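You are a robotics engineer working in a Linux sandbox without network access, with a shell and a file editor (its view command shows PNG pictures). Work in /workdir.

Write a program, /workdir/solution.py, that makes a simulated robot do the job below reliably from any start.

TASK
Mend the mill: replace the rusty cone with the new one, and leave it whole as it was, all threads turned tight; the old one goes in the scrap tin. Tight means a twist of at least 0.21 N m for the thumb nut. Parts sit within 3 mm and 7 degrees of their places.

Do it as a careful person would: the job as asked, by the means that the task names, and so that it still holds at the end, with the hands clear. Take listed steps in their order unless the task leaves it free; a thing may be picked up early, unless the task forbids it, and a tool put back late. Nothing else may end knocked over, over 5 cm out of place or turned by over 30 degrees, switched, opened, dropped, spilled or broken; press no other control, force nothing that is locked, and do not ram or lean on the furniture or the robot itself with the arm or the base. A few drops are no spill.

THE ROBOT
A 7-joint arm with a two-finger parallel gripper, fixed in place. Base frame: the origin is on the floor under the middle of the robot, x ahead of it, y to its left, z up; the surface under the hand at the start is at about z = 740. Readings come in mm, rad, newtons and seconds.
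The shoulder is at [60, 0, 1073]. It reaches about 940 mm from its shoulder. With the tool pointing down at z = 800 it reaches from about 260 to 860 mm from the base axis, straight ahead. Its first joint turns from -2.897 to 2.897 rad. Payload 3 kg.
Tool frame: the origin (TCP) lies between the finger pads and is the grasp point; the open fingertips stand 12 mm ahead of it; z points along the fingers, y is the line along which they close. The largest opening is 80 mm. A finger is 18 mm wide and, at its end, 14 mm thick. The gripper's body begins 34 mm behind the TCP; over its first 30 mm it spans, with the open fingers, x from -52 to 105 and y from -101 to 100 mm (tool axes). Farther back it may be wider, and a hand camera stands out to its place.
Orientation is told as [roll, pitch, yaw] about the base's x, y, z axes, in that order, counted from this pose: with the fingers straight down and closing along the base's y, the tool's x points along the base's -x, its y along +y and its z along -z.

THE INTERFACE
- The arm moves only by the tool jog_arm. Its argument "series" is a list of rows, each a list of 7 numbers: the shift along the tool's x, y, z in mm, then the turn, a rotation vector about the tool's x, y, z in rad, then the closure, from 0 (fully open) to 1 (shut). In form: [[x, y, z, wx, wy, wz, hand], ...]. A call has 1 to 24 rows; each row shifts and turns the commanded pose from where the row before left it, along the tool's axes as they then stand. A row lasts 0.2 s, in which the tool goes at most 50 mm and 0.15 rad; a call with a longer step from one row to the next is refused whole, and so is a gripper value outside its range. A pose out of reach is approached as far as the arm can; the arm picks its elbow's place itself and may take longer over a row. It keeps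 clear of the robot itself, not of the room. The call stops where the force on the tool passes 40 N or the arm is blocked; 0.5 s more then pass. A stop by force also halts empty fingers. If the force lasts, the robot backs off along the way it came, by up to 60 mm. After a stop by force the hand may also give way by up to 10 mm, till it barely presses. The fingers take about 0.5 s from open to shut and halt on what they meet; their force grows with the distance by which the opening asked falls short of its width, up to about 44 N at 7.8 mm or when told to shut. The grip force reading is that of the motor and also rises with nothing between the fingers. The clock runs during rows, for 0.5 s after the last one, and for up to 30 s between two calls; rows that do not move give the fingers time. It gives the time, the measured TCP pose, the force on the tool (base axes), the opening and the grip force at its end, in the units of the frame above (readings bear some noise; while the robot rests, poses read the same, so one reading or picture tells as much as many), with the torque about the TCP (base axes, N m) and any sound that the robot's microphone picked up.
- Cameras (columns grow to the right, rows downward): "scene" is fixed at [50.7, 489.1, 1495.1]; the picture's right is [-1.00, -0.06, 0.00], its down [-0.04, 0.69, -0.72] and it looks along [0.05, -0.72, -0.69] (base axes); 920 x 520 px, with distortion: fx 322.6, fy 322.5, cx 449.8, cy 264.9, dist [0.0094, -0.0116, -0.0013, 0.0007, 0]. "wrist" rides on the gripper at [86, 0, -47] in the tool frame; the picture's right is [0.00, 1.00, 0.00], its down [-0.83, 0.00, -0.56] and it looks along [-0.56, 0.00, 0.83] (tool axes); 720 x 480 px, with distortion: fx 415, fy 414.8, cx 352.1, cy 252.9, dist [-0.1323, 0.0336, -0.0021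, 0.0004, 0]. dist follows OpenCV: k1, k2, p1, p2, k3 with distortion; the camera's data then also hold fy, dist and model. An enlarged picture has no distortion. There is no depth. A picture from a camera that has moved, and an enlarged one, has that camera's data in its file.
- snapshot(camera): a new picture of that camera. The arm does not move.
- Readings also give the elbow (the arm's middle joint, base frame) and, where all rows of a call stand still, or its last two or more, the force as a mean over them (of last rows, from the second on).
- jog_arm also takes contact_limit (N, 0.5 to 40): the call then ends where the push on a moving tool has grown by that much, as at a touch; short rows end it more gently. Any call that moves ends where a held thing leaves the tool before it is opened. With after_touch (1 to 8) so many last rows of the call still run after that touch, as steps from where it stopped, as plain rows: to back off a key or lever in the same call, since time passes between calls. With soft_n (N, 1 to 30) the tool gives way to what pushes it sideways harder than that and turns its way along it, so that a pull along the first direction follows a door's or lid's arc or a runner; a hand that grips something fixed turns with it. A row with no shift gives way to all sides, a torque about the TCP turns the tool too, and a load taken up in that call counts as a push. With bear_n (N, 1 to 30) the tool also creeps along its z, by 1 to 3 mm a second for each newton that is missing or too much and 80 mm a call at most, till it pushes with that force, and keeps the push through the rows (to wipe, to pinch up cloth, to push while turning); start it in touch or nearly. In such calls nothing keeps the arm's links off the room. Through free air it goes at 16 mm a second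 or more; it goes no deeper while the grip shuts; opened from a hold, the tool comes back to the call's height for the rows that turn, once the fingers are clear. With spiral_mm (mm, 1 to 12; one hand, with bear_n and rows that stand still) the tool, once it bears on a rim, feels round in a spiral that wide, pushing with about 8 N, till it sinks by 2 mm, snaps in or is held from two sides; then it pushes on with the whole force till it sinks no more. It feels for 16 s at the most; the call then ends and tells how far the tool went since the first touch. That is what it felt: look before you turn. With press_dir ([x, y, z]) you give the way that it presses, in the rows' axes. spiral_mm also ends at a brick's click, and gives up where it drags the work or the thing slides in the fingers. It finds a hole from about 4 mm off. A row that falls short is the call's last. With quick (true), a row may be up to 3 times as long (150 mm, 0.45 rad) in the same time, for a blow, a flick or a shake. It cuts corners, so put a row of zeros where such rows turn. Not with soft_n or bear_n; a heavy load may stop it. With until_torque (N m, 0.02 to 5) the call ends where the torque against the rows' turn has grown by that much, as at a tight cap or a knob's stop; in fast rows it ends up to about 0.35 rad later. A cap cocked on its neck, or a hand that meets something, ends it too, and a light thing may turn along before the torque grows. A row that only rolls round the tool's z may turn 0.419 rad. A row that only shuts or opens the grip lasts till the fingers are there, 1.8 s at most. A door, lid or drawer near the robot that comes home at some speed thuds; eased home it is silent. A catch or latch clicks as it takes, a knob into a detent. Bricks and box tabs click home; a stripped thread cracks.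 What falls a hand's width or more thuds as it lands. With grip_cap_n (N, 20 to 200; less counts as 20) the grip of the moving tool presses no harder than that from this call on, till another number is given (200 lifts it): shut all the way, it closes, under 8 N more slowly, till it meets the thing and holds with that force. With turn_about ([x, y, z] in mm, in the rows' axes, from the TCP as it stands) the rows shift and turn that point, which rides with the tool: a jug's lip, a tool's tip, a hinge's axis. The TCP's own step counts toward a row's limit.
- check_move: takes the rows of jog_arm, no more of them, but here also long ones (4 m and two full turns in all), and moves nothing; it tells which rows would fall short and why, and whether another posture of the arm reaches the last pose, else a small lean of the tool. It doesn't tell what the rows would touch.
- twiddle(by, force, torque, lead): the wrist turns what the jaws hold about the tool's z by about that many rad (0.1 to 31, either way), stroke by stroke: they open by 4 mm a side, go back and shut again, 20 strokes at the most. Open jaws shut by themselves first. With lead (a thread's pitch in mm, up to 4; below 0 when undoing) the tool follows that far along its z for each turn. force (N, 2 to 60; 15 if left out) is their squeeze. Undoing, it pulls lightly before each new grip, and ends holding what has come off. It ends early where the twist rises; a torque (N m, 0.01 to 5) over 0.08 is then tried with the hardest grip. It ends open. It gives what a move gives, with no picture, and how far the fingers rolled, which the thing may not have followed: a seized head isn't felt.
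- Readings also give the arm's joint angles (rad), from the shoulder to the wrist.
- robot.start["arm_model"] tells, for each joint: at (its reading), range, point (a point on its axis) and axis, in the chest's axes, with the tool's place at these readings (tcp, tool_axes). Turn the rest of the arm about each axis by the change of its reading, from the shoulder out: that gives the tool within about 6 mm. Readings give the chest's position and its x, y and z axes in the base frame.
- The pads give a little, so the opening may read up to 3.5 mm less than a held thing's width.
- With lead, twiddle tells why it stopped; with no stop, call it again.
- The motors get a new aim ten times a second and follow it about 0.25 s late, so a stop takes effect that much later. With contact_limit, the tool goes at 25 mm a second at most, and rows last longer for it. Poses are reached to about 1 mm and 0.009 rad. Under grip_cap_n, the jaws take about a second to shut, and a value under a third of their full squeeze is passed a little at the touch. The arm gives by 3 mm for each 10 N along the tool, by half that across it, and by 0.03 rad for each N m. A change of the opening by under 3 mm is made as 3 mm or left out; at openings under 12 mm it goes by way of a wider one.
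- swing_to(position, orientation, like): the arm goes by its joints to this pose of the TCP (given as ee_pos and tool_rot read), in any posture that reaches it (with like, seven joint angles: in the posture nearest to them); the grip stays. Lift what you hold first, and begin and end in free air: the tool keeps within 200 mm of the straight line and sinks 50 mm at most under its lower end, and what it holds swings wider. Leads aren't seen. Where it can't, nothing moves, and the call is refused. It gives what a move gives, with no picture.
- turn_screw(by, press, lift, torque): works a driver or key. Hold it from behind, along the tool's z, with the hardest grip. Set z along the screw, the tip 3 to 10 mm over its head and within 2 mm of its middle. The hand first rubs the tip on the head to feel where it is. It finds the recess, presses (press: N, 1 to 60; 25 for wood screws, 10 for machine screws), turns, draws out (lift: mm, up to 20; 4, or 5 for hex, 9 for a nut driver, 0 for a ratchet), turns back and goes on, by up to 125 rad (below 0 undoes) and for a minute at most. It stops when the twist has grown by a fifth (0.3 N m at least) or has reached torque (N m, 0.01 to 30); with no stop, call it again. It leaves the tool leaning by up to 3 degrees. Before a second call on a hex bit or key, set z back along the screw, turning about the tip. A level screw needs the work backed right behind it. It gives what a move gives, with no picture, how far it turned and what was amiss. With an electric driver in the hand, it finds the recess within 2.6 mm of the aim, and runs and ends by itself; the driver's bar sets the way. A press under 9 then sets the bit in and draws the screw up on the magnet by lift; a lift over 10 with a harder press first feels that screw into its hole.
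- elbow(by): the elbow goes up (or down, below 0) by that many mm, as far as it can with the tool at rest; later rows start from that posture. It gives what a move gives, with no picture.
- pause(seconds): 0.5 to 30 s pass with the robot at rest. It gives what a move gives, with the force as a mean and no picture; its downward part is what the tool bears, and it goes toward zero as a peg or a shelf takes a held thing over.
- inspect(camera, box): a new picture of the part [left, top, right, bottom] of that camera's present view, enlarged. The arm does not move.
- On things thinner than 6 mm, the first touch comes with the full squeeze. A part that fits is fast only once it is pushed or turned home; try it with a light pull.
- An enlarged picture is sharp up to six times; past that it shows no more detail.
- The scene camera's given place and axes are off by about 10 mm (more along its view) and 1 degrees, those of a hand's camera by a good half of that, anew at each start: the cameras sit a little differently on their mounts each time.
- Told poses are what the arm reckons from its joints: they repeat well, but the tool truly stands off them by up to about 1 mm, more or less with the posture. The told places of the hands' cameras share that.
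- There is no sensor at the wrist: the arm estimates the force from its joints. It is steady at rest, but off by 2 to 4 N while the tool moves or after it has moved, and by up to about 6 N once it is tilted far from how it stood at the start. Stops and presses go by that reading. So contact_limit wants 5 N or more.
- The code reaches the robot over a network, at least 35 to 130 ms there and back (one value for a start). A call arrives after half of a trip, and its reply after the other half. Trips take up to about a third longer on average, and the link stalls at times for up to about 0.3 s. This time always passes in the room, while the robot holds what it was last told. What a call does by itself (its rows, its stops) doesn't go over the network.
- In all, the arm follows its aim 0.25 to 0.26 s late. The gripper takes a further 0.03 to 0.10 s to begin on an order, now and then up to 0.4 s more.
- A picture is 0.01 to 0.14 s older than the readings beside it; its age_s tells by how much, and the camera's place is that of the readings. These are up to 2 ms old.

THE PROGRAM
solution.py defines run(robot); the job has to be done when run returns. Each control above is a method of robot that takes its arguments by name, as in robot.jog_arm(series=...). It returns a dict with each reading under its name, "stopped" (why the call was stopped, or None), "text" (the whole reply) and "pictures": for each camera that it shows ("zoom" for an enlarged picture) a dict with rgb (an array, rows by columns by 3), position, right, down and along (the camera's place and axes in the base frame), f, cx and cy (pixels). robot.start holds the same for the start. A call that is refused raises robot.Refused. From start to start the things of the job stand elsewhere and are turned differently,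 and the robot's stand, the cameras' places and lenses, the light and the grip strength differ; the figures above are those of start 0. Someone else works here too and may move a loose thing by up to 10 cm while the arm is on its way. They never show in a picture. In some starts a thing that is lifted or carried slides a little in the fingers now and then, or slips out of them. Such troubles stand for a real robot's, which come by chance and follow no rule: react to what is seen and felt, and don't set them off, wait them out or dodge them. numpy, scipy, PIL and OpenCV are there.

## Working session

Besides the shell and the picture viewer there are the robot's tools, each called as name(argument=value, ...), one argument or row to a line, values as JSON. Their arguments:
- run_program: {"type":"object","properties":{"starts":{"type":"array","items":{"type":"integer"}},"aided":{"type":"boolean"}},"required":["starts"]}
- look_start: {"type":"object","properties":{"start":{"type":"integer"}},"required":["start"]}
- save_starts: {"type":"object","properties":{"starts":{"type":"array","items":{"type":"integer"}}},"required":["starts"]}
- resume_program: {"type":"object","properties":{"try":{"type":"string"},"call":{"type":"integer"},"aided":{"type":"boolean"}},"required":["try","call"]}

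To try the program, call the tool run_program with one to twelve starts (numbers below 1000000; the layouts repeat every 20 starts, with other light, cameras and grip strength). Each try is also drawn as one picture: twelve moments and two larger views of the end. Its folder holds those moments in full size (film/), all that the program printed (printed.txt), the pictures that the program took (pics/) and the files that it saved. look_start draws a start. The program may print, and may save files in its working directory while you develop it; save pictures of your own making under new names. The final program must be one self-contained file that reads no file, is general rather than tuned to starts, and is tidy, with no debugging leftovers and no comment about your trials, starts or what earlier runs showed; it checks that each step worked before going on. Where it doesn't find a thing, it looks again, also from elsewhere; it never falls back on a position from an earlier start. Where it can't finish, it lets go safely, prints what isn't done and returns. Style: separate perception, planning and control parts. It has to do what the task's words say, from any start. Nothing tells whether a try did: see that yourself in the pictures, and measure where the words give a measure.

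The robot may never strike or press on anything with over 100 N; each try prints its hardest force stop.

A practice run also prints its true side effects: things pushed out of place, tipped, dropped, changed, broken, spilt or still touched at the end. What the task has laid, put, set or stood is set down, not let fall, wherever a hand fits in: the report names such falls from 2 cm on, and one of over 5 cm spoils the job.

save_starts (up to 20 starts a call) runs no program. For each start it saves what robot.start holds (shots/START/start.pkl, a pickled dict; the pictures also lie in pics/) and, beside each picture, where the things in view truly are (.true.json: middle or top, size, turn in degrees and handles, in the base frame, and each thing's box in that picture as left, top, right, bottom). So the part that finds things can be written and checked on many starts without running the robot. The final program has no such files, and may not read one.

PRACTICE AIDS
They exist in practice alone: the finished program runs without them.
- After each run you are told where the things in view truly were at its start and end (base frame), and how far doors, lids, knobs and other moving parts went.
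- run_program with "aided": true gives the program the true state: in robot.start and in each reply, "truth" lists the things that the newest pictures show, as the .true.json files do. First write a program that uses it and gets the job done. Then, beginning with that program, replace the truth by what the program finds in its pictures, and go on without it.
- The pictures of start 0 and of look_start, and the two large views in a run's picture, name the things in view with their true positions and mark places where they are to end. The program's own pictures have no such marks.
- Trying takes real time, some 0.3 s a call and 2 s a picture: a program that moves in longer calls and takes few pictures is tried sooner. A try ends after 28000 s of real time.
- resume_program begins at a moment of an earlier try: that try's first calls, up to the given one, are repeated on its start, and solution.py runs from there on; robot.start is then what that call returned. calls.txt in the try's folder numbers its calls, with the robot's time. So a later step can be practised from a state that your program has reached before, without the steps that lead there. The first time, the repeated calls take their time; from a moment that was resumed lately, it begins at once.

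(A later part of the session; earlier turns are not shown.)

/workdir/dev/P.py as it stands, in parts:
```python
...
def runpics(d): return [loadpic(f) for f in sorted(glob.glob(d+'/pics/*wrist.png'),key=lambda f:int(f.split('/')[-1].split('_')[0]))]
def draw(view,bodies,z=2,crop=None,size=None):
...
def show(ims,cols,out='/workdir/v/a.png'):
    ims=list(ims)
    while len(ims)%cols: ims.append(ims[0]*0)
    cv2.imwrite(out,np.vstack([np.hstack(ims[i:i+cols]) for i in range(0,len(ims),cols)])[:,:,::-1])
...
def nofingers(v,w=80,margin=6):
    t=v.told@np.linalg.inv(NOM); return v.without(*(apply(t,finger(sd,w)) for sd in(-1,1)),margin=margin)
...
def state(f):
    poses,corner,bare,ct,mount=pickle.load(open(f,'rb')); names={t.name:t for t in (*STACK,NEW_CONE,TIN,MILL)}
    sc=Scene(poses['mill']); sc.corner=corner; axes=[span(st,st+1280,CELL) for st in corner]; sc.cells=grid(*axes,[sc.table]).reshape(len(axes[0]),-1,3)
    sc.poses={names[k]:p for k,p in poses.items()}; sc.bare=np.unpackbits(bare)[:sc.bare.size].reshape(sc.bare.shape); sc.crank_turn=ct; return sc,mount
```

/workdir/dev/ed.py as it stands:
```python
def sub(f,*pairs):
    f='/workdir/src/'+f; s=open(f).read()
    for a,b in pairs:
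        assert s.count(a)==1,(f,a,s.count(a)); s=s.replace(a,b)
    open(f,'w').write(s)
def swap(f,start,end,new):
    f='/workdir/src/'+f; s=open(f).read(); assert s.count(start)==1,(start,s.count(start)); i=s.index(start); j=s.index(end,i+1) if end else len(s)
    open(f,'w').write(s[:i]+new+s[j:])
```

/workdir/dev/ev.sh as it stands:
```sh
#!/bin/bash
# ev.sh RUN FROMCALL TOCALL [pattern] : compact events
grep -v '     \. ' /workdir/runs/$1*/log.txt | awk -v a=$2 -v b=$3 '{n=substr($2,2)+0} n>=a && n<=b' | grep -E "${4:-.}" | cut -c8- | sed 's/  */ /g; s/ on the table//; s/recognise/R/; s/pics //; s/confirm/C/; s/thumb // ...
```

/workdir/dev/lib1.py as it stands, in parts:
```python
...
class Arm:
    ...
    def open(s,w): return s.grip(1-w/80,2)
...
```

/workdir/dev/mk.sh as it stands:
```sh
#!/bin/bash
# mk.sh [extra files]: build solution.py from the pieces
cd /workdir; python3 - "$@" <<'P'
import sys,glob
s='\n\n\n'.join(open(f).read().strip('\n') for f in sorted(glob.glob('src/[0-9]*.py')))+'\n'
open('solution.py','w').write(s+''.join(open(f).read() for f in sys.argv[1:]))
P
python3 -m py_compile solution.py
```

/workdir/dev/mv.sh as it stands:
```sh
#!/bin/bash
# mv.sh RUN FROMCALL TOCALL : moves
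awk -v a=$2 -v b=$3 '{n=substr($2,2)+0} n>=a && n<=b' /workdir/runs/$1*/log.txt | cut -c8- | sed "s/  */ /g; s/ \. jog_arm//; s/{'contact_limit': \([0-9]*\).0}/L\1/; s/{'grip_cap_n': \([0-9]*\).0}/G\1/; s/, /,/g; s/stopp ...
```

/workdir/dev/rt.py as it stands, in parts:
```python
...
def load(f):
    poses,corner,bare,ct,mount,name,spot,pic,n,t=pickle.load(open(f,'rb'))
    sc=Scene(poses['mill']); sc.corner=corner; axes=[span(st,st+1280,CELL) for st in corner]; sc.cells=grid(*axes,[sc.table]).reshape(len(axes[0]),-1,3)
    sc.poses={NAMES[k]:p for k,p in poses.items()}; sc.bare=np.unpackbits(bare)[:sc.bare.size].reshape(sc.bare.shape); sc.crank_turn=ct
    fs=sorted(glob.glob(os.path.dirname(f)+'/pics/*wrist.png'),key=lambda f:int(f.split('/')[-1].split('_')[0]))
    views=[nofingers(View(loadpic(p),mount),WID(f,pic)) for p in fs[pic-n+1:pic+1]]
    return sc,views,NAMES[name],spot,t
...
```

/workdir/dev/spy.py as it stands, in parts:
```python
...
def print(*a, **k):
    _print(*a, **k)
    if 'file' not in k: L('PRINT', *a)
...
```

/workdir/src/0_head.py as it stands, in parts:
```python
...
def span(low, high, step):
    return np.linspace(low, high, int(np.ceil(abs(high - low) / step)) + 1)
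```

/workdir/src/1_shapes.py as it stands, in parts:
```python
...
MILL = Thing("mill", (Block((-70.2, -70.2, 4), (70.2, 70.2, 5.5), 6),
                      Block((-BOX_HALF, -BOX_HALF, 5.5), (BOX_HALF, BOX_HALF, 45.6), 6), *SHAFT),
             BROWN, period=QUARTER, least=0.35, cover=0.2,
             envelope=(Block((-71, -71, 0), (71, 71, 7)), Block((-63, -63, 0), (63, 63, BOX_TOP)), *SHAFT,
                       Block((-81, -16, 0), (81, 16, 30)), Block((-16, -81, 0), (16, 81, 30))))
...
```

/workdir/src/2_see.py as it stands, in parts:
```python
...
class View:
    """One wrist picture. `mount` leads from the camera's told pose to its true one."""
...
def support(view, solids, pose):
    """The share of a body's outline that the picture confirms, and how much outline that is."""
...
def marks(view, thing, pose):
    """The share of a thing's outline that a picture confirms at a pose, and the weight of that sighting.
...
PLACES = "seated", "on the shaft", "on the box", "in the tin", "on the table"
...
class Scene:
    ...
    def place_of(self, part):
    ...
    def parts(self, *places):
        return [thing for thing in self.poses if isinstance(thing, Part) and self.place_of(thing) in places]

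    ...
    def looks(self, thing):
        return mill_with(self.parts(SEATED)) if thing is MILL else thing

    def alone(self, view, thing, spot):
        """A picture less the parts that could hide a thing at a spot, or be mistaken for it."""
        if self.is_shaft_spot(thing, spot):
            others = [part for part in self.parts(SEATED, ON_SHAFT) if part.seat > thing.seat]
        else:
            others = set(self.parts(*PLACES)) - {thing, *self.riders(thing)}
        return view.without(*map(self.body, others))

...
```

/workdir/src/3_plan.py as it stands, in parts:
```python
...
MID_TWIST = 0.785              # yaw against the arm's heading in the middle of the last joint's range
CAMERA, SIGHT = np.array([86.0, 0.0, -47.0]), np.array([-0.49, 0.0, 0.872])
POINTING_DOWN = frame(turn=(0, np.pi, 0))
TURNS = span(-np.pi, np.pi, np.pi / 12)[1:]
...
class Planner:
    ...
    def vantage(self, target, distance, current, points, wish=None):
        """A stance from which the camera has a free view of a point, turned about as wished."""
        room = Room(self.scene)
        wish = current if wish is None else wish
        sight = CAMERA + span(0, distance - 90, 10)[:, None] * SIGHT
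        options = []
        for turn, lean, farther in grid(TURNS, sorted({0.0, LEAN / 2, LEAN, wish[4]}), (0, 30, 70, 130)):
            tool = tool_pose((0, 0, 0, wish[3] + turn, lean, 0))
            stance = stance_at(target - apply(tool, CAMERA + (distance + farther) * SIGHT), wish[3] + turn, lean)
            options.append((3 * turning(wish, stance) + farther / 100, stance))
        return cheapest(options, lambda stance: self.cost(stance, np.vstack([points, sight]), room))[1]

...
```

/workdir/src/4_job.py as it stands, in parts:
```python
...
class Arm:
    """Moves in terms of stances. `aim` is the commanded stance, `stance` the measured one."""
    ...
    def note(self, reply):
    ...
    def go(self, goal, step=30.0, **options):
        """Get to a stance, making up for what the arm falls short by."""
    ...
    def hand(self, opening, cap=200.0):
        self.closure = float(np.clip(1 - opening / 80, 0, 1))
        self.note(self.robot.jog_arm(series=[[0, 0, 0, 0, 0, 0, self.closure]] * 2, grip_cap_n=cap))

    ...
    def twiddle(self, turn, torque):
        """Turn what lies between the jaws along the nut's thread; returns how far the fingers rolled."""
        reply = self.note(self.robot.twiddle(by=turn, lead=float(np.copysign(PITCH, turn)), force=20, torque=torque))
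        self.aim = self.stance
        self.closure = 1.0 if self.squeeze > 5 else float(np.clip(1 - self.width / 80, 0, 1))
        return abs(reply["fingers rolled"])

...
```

run_program(
  starts=[23,24,26,27,30,32,34,37,38,40],
  aided=true,
)

```text
start 23: the program ran to its end; ended at 1427 s after 601 calls; force stops 0; side effects: none; picture: runs/034_start23/film.png
truly, at the start (base frame, mm): cone middle [771.0, -103.0, 752.0], turned -159.0 degrees; mill housing middle [660.0, 125.0, 814.0], turned -90.0 degrees; seed hopper middle [660.0, 125.0, 852.0], turned -90.0 degrees; hopper lid middle [660.0, 125.0, 886.0], turned -90.0 degrees; mill crank middle [660.0, 94.0, 915.0], turned -90.0 degrees; thumb nut middle [660.0, 125.0, 919.0], turned -90.0 degrees; scrap tin top [719.0, 354.0, 744.0], turned -72.0 degrees; red slider middle [605.0, -15.0, 753.0], turned -100.0 degrees; poppy mill middle [655.0, 125.0, 832.0], turned -90.0 degrees; swivel cover middle [425.0, 285.0, 752.0], turned -92.0 degrees
truly, at the end (base frame, mm): mill housing middle [659.0, 125.0, 814.0], turned -90.0 degrees; seed hopper middle [660.0, 125.0, 852.0], turned -90.0 degrees; hopper lid middle [660.0, 126.0, 886.0], turned -90.0 degrees; mill crank middle [660.0, 95.0, 915.0], turned -90.0 degrees; thumb nut middle [660.0, 125.0, 919.0], turned -108.0 degrees; rusty cone middle [720.0, 354.0, 756.0], turned -120.0 degrees; scrap tin top [719.0, 354.0, 744.0], turned -72.0 degrees; poppy mill middle [655.0, 125.0, 832.0], turned -90.0 degrees; red slider middle [605.0, -15.0, 753.0], turned -100.0 degrees; mill leaflet middle [944.0, 25.0, 873.0], turned -90.0 degrees; scrap tin middle [719.0, 354.0, 751.0], turned -72.0 degrees; swivel cover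 middle [425.0, 285.0, 752.0], turned -92.0 degrees
Mishap: the arm was stopped in row 5: the held thing left the tool; the commanded pose is now the measured one.
Mishap: the arm has no way there.
Mishap: the arm was stopped in row 10: the held thing left the tool; the commanded pose is now the measured one.
Mishap: the arm was stopped in row 2: the force on the tool changed by as much as was asked; the commanded pose now lies on the row's line, as far along as the tool got.
The mill is mended and the rusty cone is in the scrap tin.

start 24: the program ran to its end; ended at 1326 s after 490 calls; force stops 0; side effects: none; picture: runs/034_start24/film.png
truly, at the start (base frame, mm): cone middle [710.0, -20.0, 752.0], turned -101.0 degrees; mill housing middle [660.0, 125.0, 814.0], turned -90.0 degrees; seed hopper middle [660.0, 125.0, 852.0], turned -90.0 degrees; hopper lid middle [660.0, 125.0, 886.0], turned -90.0 degrees; mill crank middle [660.0, 94.0, 915.0], turned -90.0 degrees; thumb nut middle [660.0, 125.0, 919.0], turned -90.0 degrees; scrap tin top [720.0, 369.0, 744.0], turned -122.0 degrees; poppy mill middle [655.0, 125.0, 832.0], turned -90.0 degrees; red slider middle [605.0, -15.0, 753.0], turned -100.0 degrees; swivel cover middle [425.0, 285.0, 752.0], turned -92.0 degrees; mill leaflet middle [878.0, -37.0, 873.0], turned -97.0 degrees
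truly, at the end (base frame, mm): mill housing middle [659.0, 123.0, 814.0], turned -94.0 degrees; seed hopper middle [659.0, 124.0, 852.0], turned -97.0 degrees; hopper lid middle [659.0, 124.0, 886.0], turned -99.0 degrees; mill crank middle [654.0, 93.0, 915.0], turned -99.0 degrees; thumb nut middle [659.0, 124.0, 919.0], turned -158.0 degrees; rusty cone middle [719.0, 370.0, 756.0], turned -120.0 degrees; scrap tin top [720.0, 369.0, 744.0], turned -122.0 degrees; poppy mill middle [654.0, 124.0, 832.0], turned -93.0 degrees; mill leaflet middle [878.0, -37.0, 873.0], turned -97.0 degrees; red slider middle [605.0, -15.0, 753.0], turned -100.0 degrees; scrap tin middle [720.0, 369.0, 751.0], turned -122.0 degrees; swivel cover middle [425.0, 285.0, 752.0], turned -92.0 degrees
The mill is mended and the rusty cone is in the scrap tin.

start 26: the program ran to its end; ended at 1187 s after 579 calls; force stops 0; side effects: none; picture: runs/034_start26/film.png
truly, at the start (base frame, mm): cone middle [780.0, 154.0, 752.0], turned -159.0 degrees; mill housing middle [660.0, 325.0, 814.0], turned -90.0 degrees; seed hopper middle [660.0, 325.0, 852.0], turned -90.0 degrees; hopper lid middle [660.0, 325.0, 886.0], turned -90.0 degrees; mill crank middle [660.0, 294.0, 915.0], turned -90.0 degrees; thumb nut middle [660.0, 325.0, 919.0], turned -90.0 degrees; scrap tin top [714.0, 486.0, 744.0], turned -87.0 degrees
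truly, at the end (base frame, mm): mill housing middle [661.0, 325.0, 814.0], turned -92.0 degrees; seed hopper middle [660.0, 325.0, 852.0], turned -89.0 degrees; hopper lid middle [660.0, 325.0, 886.0], turned -34.0 degrees; mill crank middle [722.0, 124.0, 757.0], turned -151.0 degrees; thumb nut middle [561.0, 464.0, 749.0], turned 36.0 degrees; rusty cone middle [703.0, 487.0, 756.0], turned -45.0 degrees; scrap tin top [714.0, 486.0, 744.0], turned -87.0 degrees; red slider middle [605.0, 185.0, 753.0], turned -100.0 degrees; pin cap middle [710.0, -53.0, 748.0], turned -90.0 degrees; pin cap middle [640.0, -53.0, 748.0], turned -90.0 degrees; poppy mill middle [655.0, 325.0, 832.0], turned -90.0 degrees; pin cap middle [570.0, -53.0, 748.0], turned -90.0 degrees; swivel cover middle [779.0, -120.0, 752.0], turned -90.0 degrees; mill leaflet middle [938.0, 295.0, 873.0], turned -90.0 degrees; swivel cover middle [571.0, -120.0, 752.0], turned -90.0 degrees; green slider middle [790.0, -195.0, 753.0], turned -90.0 degrees
Mishap: the crank has left the fingers.
Mishap: the fingers missed the crank.
Mishap: the arm was stopped in row 9: the held thing left the tool; the commanded pose is now the measured one.
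Stopped: the mill was not found. Not done: the crank is not seated; the thumb nut is not seated; the thumb nut is not tight.

start 27: the program ran to its end; ended at 1223 s after 457 calls; force stops 0; side effects: none; picture: runs/034_start27/film.png
truly, at the start (base frame, mm): cone middle [752.0, -90.0, 752.0], turned 110.0 degrees; mill housing middle [710.0, 125.0, 814.0], turned -90.0 degrees; seed hopper middle [710.0, 125.0, 852.0], turned -90.0 degrees; hopper lid middle [710.0, 125.0, 886.0], turned -90.0 degrees; mill crank middle [710.0, 94.0, 915.0], turned -90.0 degrees; thumb nut middle [710.0, 125.0, 919.0], turned -90.0 degrees; scrap tin top [769.0, 294.0, 744.0], turned -91.0 degrees; swivel cover middle [475.0, 285.0, 752.0], turned -92.0 degrees; poppy mill middle [705.0, 125.0, 832.0], turned -90.0 degrees; red slider middle [655.0, -15.0, 753.0], turned -100.0 degrees
truly, at the end (base frame, mm): mill housing middle [710.0, 127.0, 814.0], turned -91.0 degrees; seed hopper middle [710.0, 126.0, 852.0], turned -91.0 degrees; hopper lid middle [710.0, 126.0, 886.0], turned -93.0 degrees; mill crank middle [709.0, 95.0, 915.0], turned -92.0 degrees; thumb nut middle [710.0, 126.0, 919.0], turned 38.0 degrees; rusty cone middle [772.0, 293.0, 756.0], turned -105.0 degrees; scrap tin top [769.0, 294.0, 744.0], turned -91.0 degrees; poppy mill middle [705.0, 126.0, 832.0], turned -91.0 degrees; mill leaflet middle [981.0, 57.0, 873.0], turned -90.0 degrees; red slider middle [655.0, -15.0, 753.0], turned -100.0 degrees; scrap tin middle [769.0, 294.0, 751.0], turned -91.0 degrees; swivel cover middle [475.0, 285.0, 752.0], turned -92.0 degrees
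The mill is mended and the rusty cone is in the scrap tin.

start 30: the program ran to its end; ended at 1365 s after 571 calls; force stops 0; side effects: none; picture: runs/034_start30/film.png
truly, at the start (base frame, mm): cone middle [669.0, -168.0, 752.0], turned 67.0 degrees; mill housing middle [660.0, 125.0, 814.0], turned -90.0 degrees; seed hopper middle [660.0, 125.0, 852.0], turned -90.0 degrees; hopper lid middle [660.0, 125.0, 886.0], turned -90.0 degrees; mill crank middle [660.0, 94.0, 915.0], turned -90.0 degrees; thumb nut middle [660.0, 125.0, 919.0], turned -90.0 degrees; scrap tin top [739.0, 283.0, 744.0], turned -104.0 degrees; swivel cover middle [425.0, 285.0, 752.0], turned -92.0 degrees
truly, at the end (base frame, mm): mill housing middle [659.0, 125.0, 814.0], turned -90.0 degrees; seed hopper middle [660.0, 125.0, 852.0], turned -89.0 degrees; hopper lid middle [660.0, 125.0, 886.0], turned -90.0 degrees; mill crank middle [659.0, 95.0, 915.0], turned -92.0 degrees; thumb nut middle [660.0, 125.0, 919.0], turned -142.0 degrees; rusty cone middle [740.0, 284.0, 756.0], turned 90.0 degrees; scrap tin top [739.0, 283.0, 744.0], turned -104.0 degrees; poppy mill middle [655.0, 125.0, 832.0], turned -90.0 degrees; red slider middle [605.0, -15.0, 753.0], turned -100.0 degrees; mill leaflet middle [940.0, 49.0, 873.0], turned -87.0 degrees; scrap tin middle [739.0, 283.0, 751.0], turned -104.0 degrees; swivel cover middle [425.0, 285.0, 752.0], turned -92.0 degrees
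Mishap: the rusty cone met something on the way down.
Mishap: the arm was stopped in row 4: the held thing left the tool; the commanded pose is now the measured one.
The mill is mended and the rusty cone is in the scrap tin.

start 32: the program ran to its end; ended at 1571 s after 697 calls; force stops 1, the hardest at 40 N; side effects: none; picture: runs/034_start32/film.png
truly, at the start (base frame, mm): cone middle [826.0, 128.0, 752.0], turned -168.0 degrees; mill housing middle [710.0, 125.0, 814.0], turned -90.0 degrees; seed hopper middle [710.0, 125.0, 852.0], turned -90.0 degrees; hopper lid middle [710.0, 125.0, 886.0], turned -90.0 degrees; mill crank middle [710.0, 94.0, 915.0], turned -90.0 degrees; thumb nut middle [710.0, 125.0, 919.0], turned -90.0 degrees; scrap tin top [696.0, 383.0, 744.0], turned -78.0 degrees; swivel cover middle [475.0, 285.0, 752.0], turned -92.0 degrees
truly, at the end (base frame, mm): mill housing middle [710.0, 124.0, 814.0], turned -90.0 degrees; seed hopper middle [710.0, 125.0, 852.0], turned -90.0 degrees; hopper lid middle [710.0, 125.0, 886.0], turned -87.0 degrees; mill crank middle [710.0, 94.0, 915.0], turned -90.0 degrees; thumb nut middle [710.0, 125.0, 919.0], turned -130.0 degrees; rusty cone middle [697.0, 382.0, 756.0], turned -76.0 degrees; scrap tin top [696.0, 383.0, 744.0], turned -78.0 degrees; poppy mill middle [705.0, 125.0, 832.0], turned -90.0 degrees; red slider middle [655.0, -15.0, 753.0], turned -100.0 degrees; mill leaflet middle [970.0, -10.0, 873.0], turned -90.0 degrees; scrap tin middle [696.0, 383.0, 751.0], turned -78.0 degrees; swivel cover middle [475.0, 285.0, 752.0], turned -92.0 degrees
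Mishap: the arm was stopped in row 4: the held thing left the tool; the commanded pose is now the measured one.
Mishap: the arm was stopped in row 5: the held thing left the tool; the commanded pose is now the measured one.
Mishap: the arm was stopped in row 5: the held thing left the tool; the commanded pose is now the measured one.
Mishap: the fingers missed the feed worm.
The mill is mended and the rusty cone is in the scrap tin.

start 34: the program ran to its end; ended at 1192 s after 488 calls; force stops 0; side effects: none; picture: runs/034_start34/film.png
truly, at the start (base frame, mm): cone middle [780.0, -23.0, 752.0], turned 140.0 degrees; mill housing middle [660.0, 75.0, 814.0], turned -90.0 degrees; seed hopper middle [660.0, 75.0, 852.0], turned -90.0 degrees; hopper lid middle [660.0, 75.0, 886.0], turned -90.0 degrees; mill crank middle [660.0, 44.0, 915.0], turned -90.0 degrees; thumb nut middle [660.0, 75.0, 919.0], turned -90.0 degrees; scrap tin top [726.0, 257.0, 744.0], turned -114.0 degrees; swivel cover middle [425.0, 235.0, 752.0], turned -92.0 degrees; poppy mill middle [655.0, 75.0, 832.0], turned -90.0 degrees
truly, at the end (base frame, mm): mill housing middle [661.0, 75.0, 814.0], turned -91.0 degrees; seed hopper middle [661.0, 75.0, 852.0], turned -91.0 degrees; hopper lid middle [661.0, 76.0, 886.0], turned -93.0 degrees; mill crank middle [660.0, 45.0, 915.0], turned -91.0 degrees; thumb nut middle [660.0, 75.0, 919.0], turned 34.0 degrees; rusty cone middle [727.0, 258.0, 756.0], turned -105.0 degrees; scrap tin top [726.0, 257.0, 744.0], turned -114.0 degrees; poppy mill middle [655.0, 75.0, 832.0], turned -91.0 degrees; red slider middle [605.0, -65.0, 753.0], turned -100.0 degrees; mill leaflet middle [939.0, -61.0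, 873.0], turned -92.0 degrees; scrap tin middle [726.0, 257.0, 751.0], turned -114.0 degrees; swivel cover middle [425.0, 235.0, 752.0], turned -92.0 degrees
The mill is mended and the rusty cone is in the scrap tin.

start 37: the program ran to its end; ended at 1140 s after 454 calls; force stops 0; side effects: none; picture: runs/034_start37/film.png
truly, at the start (base frame, mm): cone middle [770.0, 57.0, 752.0], turned 43.0 degrees; mill housing middle [660.0, 175.0, 814.0], turned -90.0 degrees; seed hopper middle [660.0, 175.0, 852.0], turned -90.0 degrees; hopper lid middle [660.0, 175.0, 886.0], turned -90.0 degrees; mill crank middle [660.0, 144.0, 915.0], turned -90.0 degrees; thumb nut middle [660.0, 175.0, 919.0], turned -90.0 degrees; scrap tin top [632.0, 452.0, 744.0], turned -120.0 degrees; swivel cover middle [425.0, 335.0, 752.0], turned -92.0 degrees; red slider middle [605.0, 35.0, 753.0], turned -100.0 degrees; poppy mill middle [655.0, 175.0, 832.0], turned -90.0 degrees
truly, at the end (base frame, mm): mill housing middle [661.0, 176.0, 814.0], turned -91.0 degrees; seed hopper middle [661.0, 175.0, 852.0], turned -91.0 degrees; hopper lid middle [661.0, 176.0, 886.0], turned -93.0 degrees; mill crank middle [660.0, 145.0, 915.0], turned -92.0 degrees; thumb nut middle [660.0, 175.0, 919.0], turned 31.0 degrees; rusty cone middle [634.0, 452.0, 756.0], turned -105.0 degrees; scrap tin top [632.0, 452.0, 744.0], turned -120.0 degrees; poppy mill middle [655.0, 175.0, 832.0], turned -91.0 degrees; mill leaflet middle [933.0, 187.0, 873.0], turned -89.0 degrees; red slider middle [605.0, 35.0, 753.0], turned -100.0 degrees; scrap tin middle [632.0, 452.0, 751.0], turned -120.0 degrees; swivel cover middle [425.0, 335.0, 752.0], turned -92.0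 degrees
The mill is mended and the rusty cone is in the scrap tin.

start 38: the program ran to its end; ended at 1260 s after 496 calls; force stops 0; side effects: none; picture: runs/034_start38/film.png
truly, at the start (base frame, mm): cone middle [676.0, 59.0, 752.0], turned -137.0 degrees; mill housing middle [660.0, 175.0, 814.0], turned -90.0 degrees; seed hopper middle [660.0, 175.0, 852.0], turned -90.0 degrees; hopper lid middle [660.0, 175.0, 886.0], turned -90.0 degrees; mill crank middle [660.0, 144.0, 915.0], turned -90.0 degrees; thumb nut middle [660.0, 175.0, 919.0], turned -90.0 degrees; scrap tin top [630.0, 442.0, 744.0], turned -95.0 degrees; pin cap middle [570.0, -203.0, 748.0], turned -90.0 degrees; red slider middle [605.0, 35.0, 753.0], turned -100.0 degrees; pin cap middle [640.0, -203.0, 748.0], turned -90.0 degrees; swivel cover middle [571.0, -270.0, 752.0], turned -90.0 degrees; pin cap middle [710.0, -203.0, 748.0], turned -90.0 degrees
truly, at the end (base frame, mm): mill housing middle [660.0, 174.0, 814.0], turned -89.0 degrees; seed hopper middle [660.0, 175.0, 852.0], turned -91.0 degrees; hopper lid middle [660.0, 175.0, 886.0], turned -91.0 degrees; mill crank middle [660.0, 144.0, 915.0], turned -91.0 degrees; thumb nut middle [660.0, 175.0, 919.0], turned -36.0 degrees; rusty cone middle [630.0, 442.0, 756.0], turned -90.0 degrees; scrap tin top [630.0, 442.0, 744.0], turned -95.0 degrees; poppy mill middle [655.0, 175.0, 832.0], turned -90.0 degrees; mill leaflet middle [875.0, 57.0, 873.0], turned -91.0 degrees; red slider middle [605.0, 35.0, 753.0], turned -100.0 degrees; scrap tin middle [630.0, 442.0, 751.0], turned -95.0 degrees; swivel cover middle [425.0, 335.0, 752.0], turned -92.0 degrees
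The mill is mended and the rusty cone is in the scrap tin.

start 40: the program ran to its end; ended at 1151 s after 456 calls; force stops 0; side effects: none; picture: runs/034_start40/film.png
truly, at the start (base frame, mm): cone middle [734.0, 110.0, 752.0], turned 167.0 degrees; mill housing middle [660.0, 225.0, 814.0], turned -90.0 degrees; seed hopper middle [660.0, 225.0, 852.0], turned -90.0 degrees; hopper lid middle [660.0, 225.0, 886.0], turned -90.0 degrees; mill crank middle [660.0, 194.0, 915.0], turned -90.0 degrees; thumb nut middle [660.0, 225.0, 919.0], turned -90.0 degrees; scrap tin top [727.0, 442.0, 744.0], turned -88.0 degrees
truly, at the end (base frame, mm): mill housing middle [660.0, 225.0, 814.0], turned -90.0 degrees; seed hopper middle [660.0, 224.0, 852.0], turned -89.0 degrees; hopper lid middle [660.0, 225.0, 886.0], turned -90.0 degrees; mill crank middle [660.0, 194.0, 915.0], turned -91.0 degrees; thumb nut middle [660.0, 225.0, 919.0], turned 28.0 degrees; rusty cone middle [727.0, 443.0, 756.0], turned -121.0 degrees; scrap tin top [727.0, 442.0, 744.0], turned -88.0 degrees; poppy mill middle [655.0, 225.0, 832.0], turned -90.0 degrees; red slider middle [605.0, 85.0, 753.0], turned -100.0 degrees; mill leaflet middle [916.0, 90.0, 873.0], turned -97.0 degrees; scrap tin middle [727.0, 442.0, 751.0], turned -88.0 degrees; swivel cover middle [425.0, 385.0, 752.0], turned -92.0 degrees
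The mill is mended and the rusty cone is in the scrap tin.
```

```bash
cd /workdir; echo "-- 24"; grep -E 'twiddle|crank|confirm mill' runs/034_start24/log.txt | tail -17 | cut -c8- | sed 's/  */ /g; s/spot [^]]*\] //; s/the twist at the wrist rose to the torque asked for/ASKED/; s/.lead.: 1.25, .force.: 20, //' | cut -c1-190; echo "-- 26";  n=$(grep -m1 "crank has left" runs/034_start26/log.txt | awk '{print substr($2,2)}'); W=175 dev/ev.sh 034_start26 $((n-25)) 600 | grep -v "== take\|free_hand" | head -48
```

```text
-- 24
#406 lower crank 0.1
#411 confirm mill True pic 52 [660.2 125.7 739.6] sup 0.65 0.0 
#411 confirm crank True pic 52 [660.2 125.7 897.6] sup 0.60 seated err [-0.1 -0.1 -1. ] tilt 8/7 yaw -91.0/-91
#424 confirm mill True pic 54 [660.3 125.6 739.6] sup 0.62 0.1 
#433 . twiddle 0 {'by': 31, 'torque': 0.08} [660.3, 125.9, 928.1] [0.014, 0.014, 0.15] F [-0.2, -0.6, 2.0] w 46.0 g 0.1 9.023 q3 0.0 elb 1338
#436 . twiddle 0 {'by': 31, 'torque': 0.08} [659.8, 125.7, 925.3] [-0.017, 0.002, -1.597] F [-1.1, -0.5, -0.5] w 46.0 g 0.0 14.312 q3 -0.2 elb 1336
#439 . twiddle 0 {'by': 31, 'torque': 0.08} [660.1, 125.9, 922.2] [-0.005, 0.002, 1.091] F [-1.2, -0.7, 1.0] w 46.0 g 0.0 ASKED 13.544 q3 0.2 elb 1337
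#444 confirm mill True pic 55 [660.5 125.6 739.6] sup 0.66 0.1 
#444 == straighten_crank
#455 confirm mill True pic 56 [661. 125.9 739.6] sup 0.68 0.1 
#463 . twiddle 0 {'by': 31, 'torque': 0.35} [658.8, 125.3, 924.7] [-0.002, -0.002, -0.749] F [-1.2, 1.3, 0.0] w 46.2 g 0.0 10.996 q3 -0.8 elb 1322
#466 . twiddle 0 {'by': 31, 'torque': 0.35} [657.9, 122.4, 924.1] [0.0, -0.007, -2.196] F [-0.5, -1.7, -0.8] w 45.8 g 0.1 10.838 q3 -0.8 elb 1318
#469 . twiddle 0 {'by': 31, 'torque': 0.35} [660.8, 124.4, 924.3] [0.0, -0.003, 0.107] F [0.8, -1.3, 1.0] w 46.2 g 0.0 ASKED 0.785 q3 -0.4 elb 1334
#478 confirm mill True pic 58 [659.2 124.3 739.6] sup 0.68 -3.3 
#478 == find crank
#490 recognise crank True pics 59 4 true [654.0, 93.0, 915.0] 0 -99.0 sup [61. 55. 64. 64.] seated err [ 0.6 0.6 -0.4] tilt 0/0 yaw -99.0/-99
#490 crank error -5.3
-- 26
#44 == set_down
#49 lower nut 5.1
#54 C nut True pic 11 [561.9 464.1 740.2] sup 0.80 err [0.9 0.1 0.2] tilt 0/0
#54 == bring crank
#57 C mill True pic 12 [660.4 325. 740.2] sup 0.55 90.3 
#57 C crank True pic 12 [660.4 325. 898.2] sup 0.56 seated err [0.5 0.2 1.6] tilt 8/3
#57 grasp crank mill [660.4 324.4 909.1] [90.1 0. 0. ] 42
#64 == set_down
#68 PRINT the crank has left the fingers.
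#71 == find crank
#74 changes crank pic 13 ref 2 [(485, 361, 752)] true [492.0, 366.0, 751.0]
#86 R crank True 14 4 true [492.0, 366.0, 751.0] 90 -75.0 sup [61. 62. 61. 63.] err [-0.1 0.5 1. ] tilt 90/90
#86 grasp crank any [505. 335.8 752. ] [194.5 0. 0. ] 38
#92 PRINT the fingers missed the crank.
#95 == find crank
#109 R crank False 18 4 true [465.0, 312.0, 751.0] 90 -82.0
#112 changes crank pic 22 ref 9 [(447, 340, 752), (492, 260, 752), (592, 187, 752)] true [465.0, 312.0, 751.0]
#125 R crank True 23 4 true [465.0, 312.0, 751.0] 90 -82.0 sup [57. 62. 60. 61.] err [0.1 -0.8 1. ] tilt 90/90
#125 grasp crank any [474.8 279.2 752. ] [188.2 0. 0. ] 38
#132 == set_down
#136 lower crank -2.0
#138 == find crank
#154 R crank True 27 4 true [468.0, 283.0, 757.0] 0 -84.0 sup [73. 62. 69. 73.] err [-0.1 0.4 0.2] tilt 0/0
#154 == bring lid
#157 C mill True pic 31 [661. 325.1 740.2] sup 0.66 90.3 
#157 grasp lid mill [661. 325.1 895.2] [180.3 0. 0. ] 42
#164 == set_down
#169 lower lid 0.7
#174 C lid True pic 32 [661.3 65.1 740.2] sup 0.70 err [0.3 0.1 0.2] tilt 0/0
#174 == bring hopper
#177 C mill True pic 33 [660.4 325.4 740.2] sup 0.69 90.5 
#177 grasp hopper mill [660.4 325.4 873.2] [150.5 42. 0. ] 77
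#184 == set_down
#189 lower hopper 0.4
#194 C hopper True pic 34 [479.5 145.9 740.2] sup 0.67 err [0.5 -0.1 0.2] tilt 0/0
#194 == bring feed worm
#197 C mill True pic 35 [660.3 325.4 740.2] sup 0.72 90.4 
#197 grasp feed worm mill [660.3 325.4 860.2] [120.4 42. 0. ] 38
#205 == set_down
#210 lower feed worm 0.3
#215 C feed worm True pic 36 [500. 406. 740.2] sup 0.74 err [-0. -0. 0.7] tilt 0/0
#215 == bring housing
#218 C mill True pic 37 [660.4 325.4 740.2] sup 0.76 90.4 
#218 grasp housing mill [660.4 325.4 841.2] [120.4 42. 0. ] 56
#226 == set_down
#231 lower housing 6.3
#236 C housing True pic 38 [361.3 326.4 740.2] sup 0.80 err [0.3 0.4 0.2] tilt 0/0
#236 == bring grinding ring
```

```bash
cd /workdir; grep -E 'confirm thumb nut' runs/034_start24/log.txt | tail -3 | sed 's/.*tilt/tilt/'; echo "-- 26"; W=175 dev/ev.sh 034_start26 455 600 | grep -v "== take\|free_hand" | tail -22; echo "-- 32"; n=$(grep -m1 "40 N\|force on the tool pass" runs/034_start32/log.txt | awk '{print substr($2,2)}'); echo $n; grep -n "stopped" runs/034_start32/log.txt | grep -v "changed by as much\|held thing" | cut -c1-260 | head -5
```

```text
tilt 0/0 yaw -71.0/0
tilt 0/0 yaw -68.0/0
tilt 0/0 yaw -158.0/-3
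-- 26
#473 grasp crank mill [464.8 314.3 751.2] [95.8 0. 0. ] 42
#480 == seat
#484 C mill False pic 68 [660.7 324.7 740.2] sup 0.00 90.2 
#484 == find mill
#496 R mill False 69 4 spot [660.7 324.7 831.7]
#499 changes mill pic 73 ref 9 [(705, 425, 821)] true None
#514 R mill False 74 4 spot [705.8 425.7 821.2]
#518 changes mill pic 78 ref 4 [] true None
#521 changes mill pic 79 ref 6 [] true None
#524 changes mill pic 80 ref 7 [] true None
#527 changes mill pic 81 ref 5 [(672, 449, 821)] true None
#539 R mill False 82 4 spot [672.6 449.1 821.2]
#542 changes mill pic 86 ref 8 [(716, 360, 869)] true None
#557 R mill False 87 4 spot [716.6 360. 869.2]
#561 changes mill pic 91 ref 1 [] true None
#564 changes mill pic 92 ref 3 [] true None
#567 changes mill pic 93 ref 2 [] true None
#569 == set_down
#574 lower crank 0.1
#579 C crank True pic 94 [749.4 138.6 740.2] sup 0.60 err [0.1 -0.1 0.2] tilt 0/0
#579 PRINT Stopped: the mill was not found. Not done: the crank is not seated; the nut is not seated; the nut is not tight.
#579 cpu 200.428200536
-- 32
91
80: 334.1 #91      . jog_arm 13 {'contact_limit': 6.0} [530.1, 186.9, 763.8] [0.005, 0.0, -1.054] F [0.2, -0.1, 1.0] w 22.6 g 30.7 stopped in row 10: the force on the tool passed its limit at 40 N (the readings are from after the stop); the commanded pose is n
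593:1286.3 #641      . jog_arm 3 {'bear_n': 8, 'press_dir': [1.224646799147353e-16, -0.0, 0.9999999999999999], 'spiral_mm': 5} [709.6, 125.8, 932.0] [0.002, 0.0, -1.318] F [3.6, 1.4, -1.2] w 28.9 g 27.2 stopped in row 3: it sank and bears again, or is held fro
```

```bash
cd /workdir; W=190 dev/mv.sh 034_start32 76 96 | grep -v "^#[0-9]* [0-9]* \[" ; cat > /tmp/t.py <<'E'
import sys; sys.path.insert(0,'/workdir/dev')
from P import *
d='/workdir/runs/034_start26'
poses,corner,bare,ct,mount,name,spot,pic,n,t=pickle.load(open(d+'/rec72.pkl','rb'))
pickle.dump((poses,corner,bare,ct,mount),open('/tmp/s.pkl','wb')); sc,_=state('/tmp/s.pkl')
print([(p.name,sc.place_of(p)) for p in sc.parts(*PLACES)])
P_=runpics(d); off=len(P_)-94; ims=[]
for k in (68,69,70,71):
    v=sc.alone(nofingers(View(P_[k-1+off],mount),24),MILL,spot); l=sc.looks(MILL); print(marks(v,l,sc.poses[MILL]),support(v,l.solids,sc.poses[MILL]))
    ims.append(draw(v,[(l.solids,sc.poses[MILL])],1))
show(ims,2)
E
python3 /tmp/t.py
```

```text
#78 confirm mill True pic 14 [709.6 125.3 740. ] sup 0.74 -0.0 
#78 grasp lid mill [709.6 125.3 895. ] [-75. 0. 0.] 42
#79 2 G200 [703.0,151.4,1039.8] [-0.004,0.0,-1.306] F [1.1,-0.8,0.9] w 41.7 g 0.1 q3 -0.1 elb 1338
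#83 5 L9 [709.7,125.0,905.1] [-0.004,0.0,-1.306] F [0.6,0.5,-0.5] w 41.7 g 0.1 q3 -0.1 elb 1303
#84 4 L9 [709.9,125.6,897.9] [0.003,0.002,-1.313] F [-0.7,1.1,-0.8] w 41.7 g 0.1 q3 -0.1 elb 1301
#85 2 G30 [710.0,125.5,898.0] [0.003,0.002,-1.313] F [-0.7,1.3,-0.8] w 22.6 g 30.4 q3 -0.1 elb 1301
#86 14 L14 [709.3,125.7,959.0] [0.003,0.002,-1.313] F [0.8,-0.6,-1.5] w 22.6 g 30.7 q3 -0.1 elb 1321
#86 == set_down on the table
#90 5 L8 [530.2,186.9,772.9] [0.005,0.0,-1.054] F [1.3,-0.3,-2.1] w 22.6 g 30.7 q3 -0.0 elb 1317
#91 13 L6 [530.1,186.9,763.8] [0.005,0.0,-1.054] F [0.2,-0.1,1.0] w 22.6 g 30.7 row 10: the force on the tool passed its limit at 40 N (the readings are from after the stop); the commanded p
#91 lower lid -0.2
#92 2 G200 [530.0,186.8,763.8] [0.005,0.0,-1.054] F [0.8,0.0,0.0] w 36.7 g 0.1 q3 -0.0 elb 1312
#93 6 L14 [530.1,187.0,788.6] [0.005,0.0,-1.054] F [1.2,0.2,-0.3] w 36.7 g 0.0 q3 -0.0 elb 1327
#96 confirm lid True pic 15 [530.6 187.3 740. ] sup 0.69 on the table err [-0.4 0.3 0. ] tilt 0/0 yaw -75.0/15
#96 == bring hopper on the table
#96 == take hopper on the table False
[('thumb nut', 'on the table'), ('rusty cone', 'in the tin'), ('new cone', 'seated'), ('grinding ring', 'seated'), ('housing', 'seated'), ('feed worm', 'seated'), ('hopper', 'seated'), ('lid', 'seated')]
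(0.0, 0.0) (np.float64(0.17653346664393818), np.int64(1072))
(0.0, 0.0) (np.float64(0.10328306164122338), np.int64(955))
(0.0, 0.0) (np.float64(0.07246753993416084), np.int64(924))
(0.0, 0.0) (np.float64(0.1381190749471303), np.int64(999))
```

View /workdir/v/a.png

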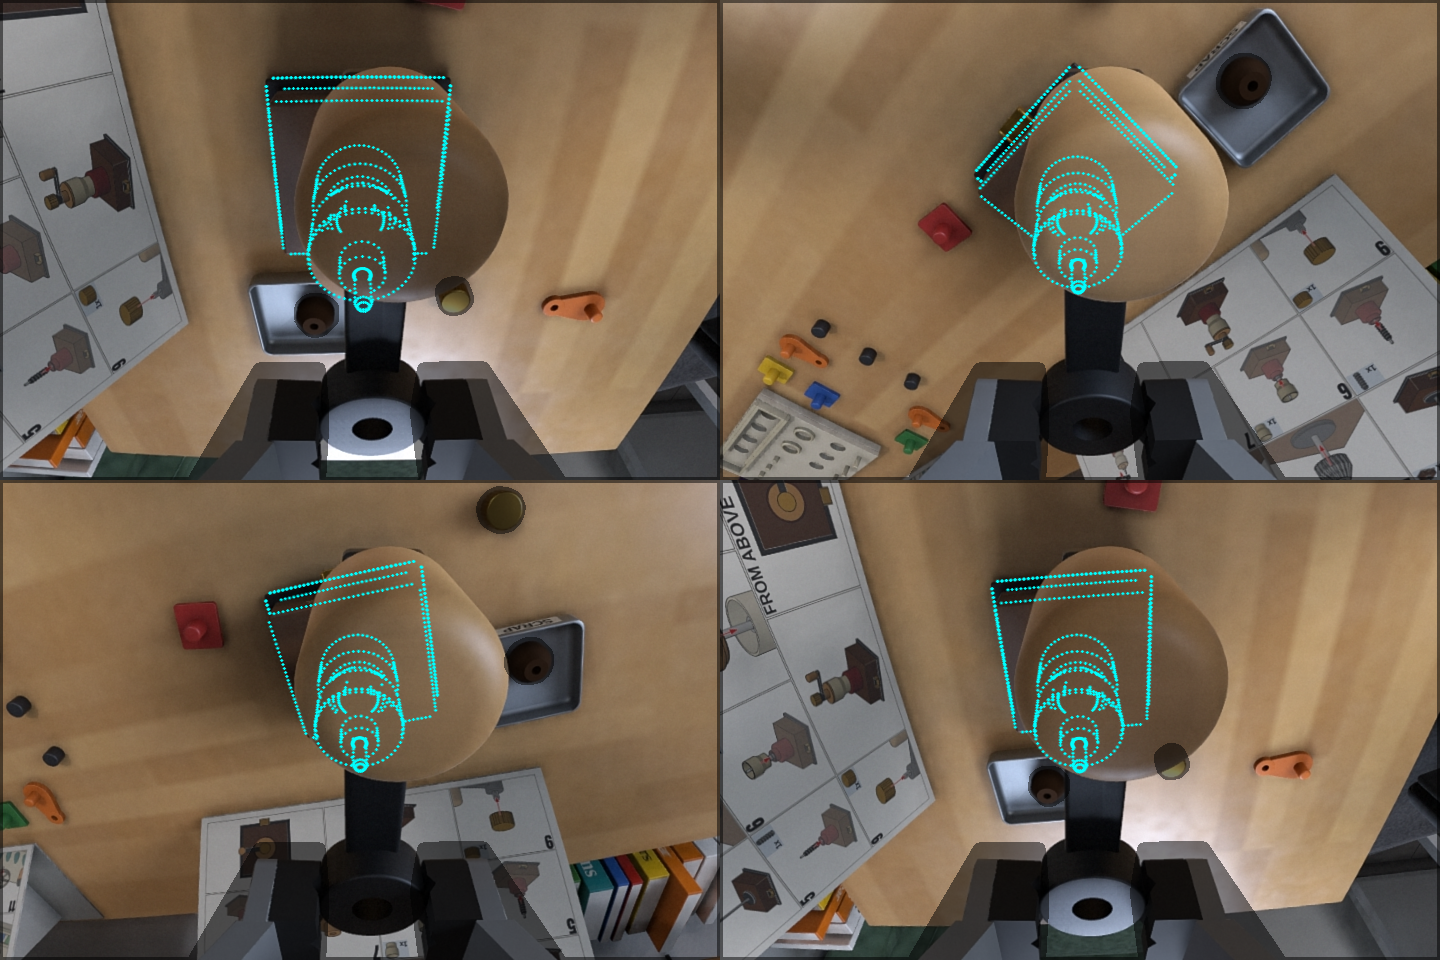

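```bash
cd /workdir/dev; cat > /tmp/e.py <<'E'
import sys; sys.path.insert(0,'/workdir/dev')
from ed import *
sub('3_plan.py',
('''CAMERA, SIGHT = np.array([86.0, 0.0, -47.0]), np.array([-0.49, 0.0, 0.872])
''','''CAMERA = np.array([86.0, 0.0, -47.0])
SIGHTS = np.array([[-0.49, 0.0, 0.872], [-0.43, -0.48, 0.765], [-0.43, 0.48, 0.765]])
'''),
('''        sight = CAMERA + span(0, distance - 90, 10)[:, None] * SIGHT
''','''        rays = (points - CAMERA) / np.linalg.norm(points - CAMERA, axis=1, keepdims=True)
        past_load = SIGHTS[np.argmin(np.maximum((rays @ SIGHTS.T).max(0), 0.995))]
        sight = CAMERA + span(0, distance - 90, 10)[:, None] * past_load
'''),
('''(distance + farther) * SIGHT)''','''(distance + farther) * past_load)'''))
E
python3 /tmp/e.py; cd ..; W=200 dev/mv.sh 034_start24 455 463 | cut -c1-130; cat > dev/probe.py <<'E'

def run(robot):
    arm = Arm(robot); arm.closure = 1 - 42 / 80
    def truth():
        T = {t['name']: t for t in robot.snapshot(camera='scene')['truth']}
        T.update({t['name']: t for t in robot.snapshot(camera='wrist')['truth']})
        return [T[k].get('yaw') for k in ('thumb nut', 'mill crank', 'poppy mill') if k in T]
    print(truth(), arm.joints)
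    for stroke in range(3):
        s = arm.aim.copy(); s[3] = 1.2; s[4:] = 0; arm.go(s); arm.hand(0)
        print('grip', arm.squeeze, arm.width, robot.pause(seconds=0.5)['ft_torque'])
        out = []
        for k in range(10):
            r = arm.note(robot.jog_arm(series=[[0, 0, 0, 0, 0, 0.05, 1]] * 2 + [[0, 0, 0, 0, 0, 0, 1]] * 2))
            out.append('%.2f' % r['ft_torque'][2] + (str(truth()) if k % 3 == 0 else ''))
        print(*out); arm.aim = arm.stance; arm.hand(42)
E
dev/mk.sh dev/probe.py
```

```text
#455 confirm mill True pic 56 [661. 125.9 739.6] sup 0.68 0.1 
#455 confirm thumb nut True pic 56 [661. 125.9 909.3] sup 0.75 seated err [ 1. 0.9 -0.7] tilt 0/0 yaw -68.0/0
#456 2 G200 [661.8,99.8,1070.5] [0.003,0.002,1.609] F [-0.3,-1.1,-0.6] w 48.3 g 0.0 q3 0.3 elb 1368
#458 6 [660.8,126.4,949.3] [0.005,0.003,1.569] F [-1.3,-0.6,1.7] w 48.3 g 0.1 q3 0.3 elb 1343
#459 5 L9 [660.9,126.5,929.5] [0.005,0.003,1.569] F [-1.1,0.5,0.3] w 48.3 g 0.0 q3 0.2 elb 1337
#460 3 L9 [661.5,126.0,923.7] [-0.001,-0.003,1.571] F [-0.4,-1.7,1.6] w 48.3 g 0.1 q3 0.2 elb 1336
#461 2 G200 [661.6,125.8,924.8] [-0.001,-0.003,1.571] F [0.3,-1.6,1.6] w 42.4 g 0.1 q3 0.2 elb 1336
#462 2 L9 [660.7,125.2,924.6] [-0.001,-0.003,1.569] F [-0.8,-1.0,0.9] w 42.4 g 0.1 q3 0.2 elb 1337
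#463 . twiddle 0 {'by': 31,'lead': 1.25,'force': 20,'torque': 0.35} [658.8,125.3,924.7] [-0.002,-0.002,-0.749] F [-1.2,1.3,0.0] w 
```

resume_program(
  try="034_start24",
  call=462,
  aided=true,
)

```text
start 24: the program ran to its end; ended at 1198 s after 68 calls; force stops 0; side effects: none; picture: runs/035_start24/film.png
truly, at the start (base frame, mm): cone middle [710.0, -20.0, 752.0], turned -101.0 degrees; mill housing middle [660.0, 125.0, 814.0], turned -90.0 degrees; seed hopper middle [660.0, 125.0, 852.0], turned -90.0 degrees; hopper lid middle [660.0, 125.0, 886.0], turned -90.0 degrees; mill crank middle [660.0, 94.0, 915.0], turned -90.0 degrees; thumb nut middle [660.0, 125.0, 919.0], turned -90.0 degrees; scrap tin top [720.0, 369.0, 744.0], turned -122.0 degrees; poppy mill middle [655.0, 125.0, 832.0], turned -90.0 degrees; red slider middle [605.0, -15.0, 753.0], turned -100.0 degrees; swivel cover middle [425.0, 285.0, 752.0], turned -92.0 degrees; mill leaflet middle [878.0, -37.0, 873.0], turned -97.0 degrees
truly, at the end (base frame, mm): mill housing middle [661.0, 125.0, 814.0], turned -91.0 degrees; seed hopper middle [661.0, 125.0, 852.0], turned -94.0 degrees; hopper lid middle [660.0, 126.0, 886.0], turned -97.0 degrees; mill crank middle [657.0, 95.0, 915.0], turned -96.0 degrees; thumb nut middle [660.0, 125.0, 919.0], turned -165.0 degrees; rusty cone middle [719.0, 370.0, 756.0], turned -120.0 degrees; scrap tin top [720.0, 369.0, 744.0], turned -122.0 degrees; poppy mill middle [655.0, 125.0, 832.0], turned -90.0 degrees; red slider middle [605.0, -15.0, 753.0], turned -100.0 degrees; mill leaflet middle [878.0, -37.0, 873.0], turned -97.0 degrees; scrap tin middle [720.0, 369.0, 751.0], turned -122.0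 degrees; swivel cover middle [425.0, 285.0, 752.0], turned -92.0 degrees; pin cap middle [640.0, -253.0, 748.0], turned -90.0 degrees; pin cap middle [710.0, -253.0, 748.0], turned -90.0 degrees
[-68.0, -88.0, -90.0] [-0.031, 0.38, 0.25, 1.963, -0.124, 0.81, -1.283]
grip 38.1 29.0 [0.04, -0.23, -0.18]
-0.10[-73.0, -88.0, -90.0] 0.04 0.09 -0.04[-90.0, -89.0, -90.0] 0.01 -0.05 -0.01[-107.0, -89.0, -90.0] -0.02 0.09 0.11[-123.0, -90.0, -90.0]
grip 37.9 29.0 [0.16, -0.23, 0.0]
-0.04[-129.0, -91.0, -90.0] 0.17 0.12 0.38[-145.0, -92.0, -90.0] 0.11 0.38 0.43[-161.0, -93.0, -90.0] 0.22 -0.07 -0.04[-162.0, -94.0, -90.0]
grip 38.5 29.2 [0.24, -0.27, -0.05]
-0.03[-162.0, -94.0, -90.0] 0.43 0.05 0.12[-163.0, -95.0, -90.0] 0.01 0.08 0.15[-164.0, -95.0, -90.0] 0.12 0.13 0.13[-165.0, -96.0, -90.0]
```

```bash
cd /workdir; grep -h -A22 '== tighten' runs/034_*/log.txt | grep twiddle | sed 's/.* g [0-9.]* //; s/the twist at the wrist rose to the torque asked for/A/; s/ *q3.*//' | tr '\n' ';'; echo; cat > dev/probe.py <<'E'

def run(robot):
    arm = Arm(robot); arm.closure = 1 - 42 / 80; home = arm.aim.copy()
    def truth():
        T = {t['name']: t for t in robot.snapshot(camera='scene')['truth']}
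        T.update({t['name']: t for t in robot.snapshot(camera='wrist')['truth']})
        return [T[k].get('yaw') for k in ('thumb nut', 'mill crank', 'poppy mill') if k in T]
    for torque in (0.08, 0.12, 0.16, 0.21, 0.25, 0.28, 0.31, 0.35):
        arm.hand(42); arm.go(home)
        r = arm.note(robot.twiddle(by=6, lead=1.25, force=20, torque=torque)); arm.aim = arm.stance; arm.closure = 1 - arm.width / 80
        print(torque, r['fingers rolled'], truth(), arm.stopped[-12:])
    print(r['text'][:900])
E
dev/mk.sh dev/probe.py
```

```text
A 4.817; 10.996; 10.838;A 0.785;A 11.222;A 12.165;A 0.82;A 3.56;A 6.353;A 5.079;A 4.259;
```

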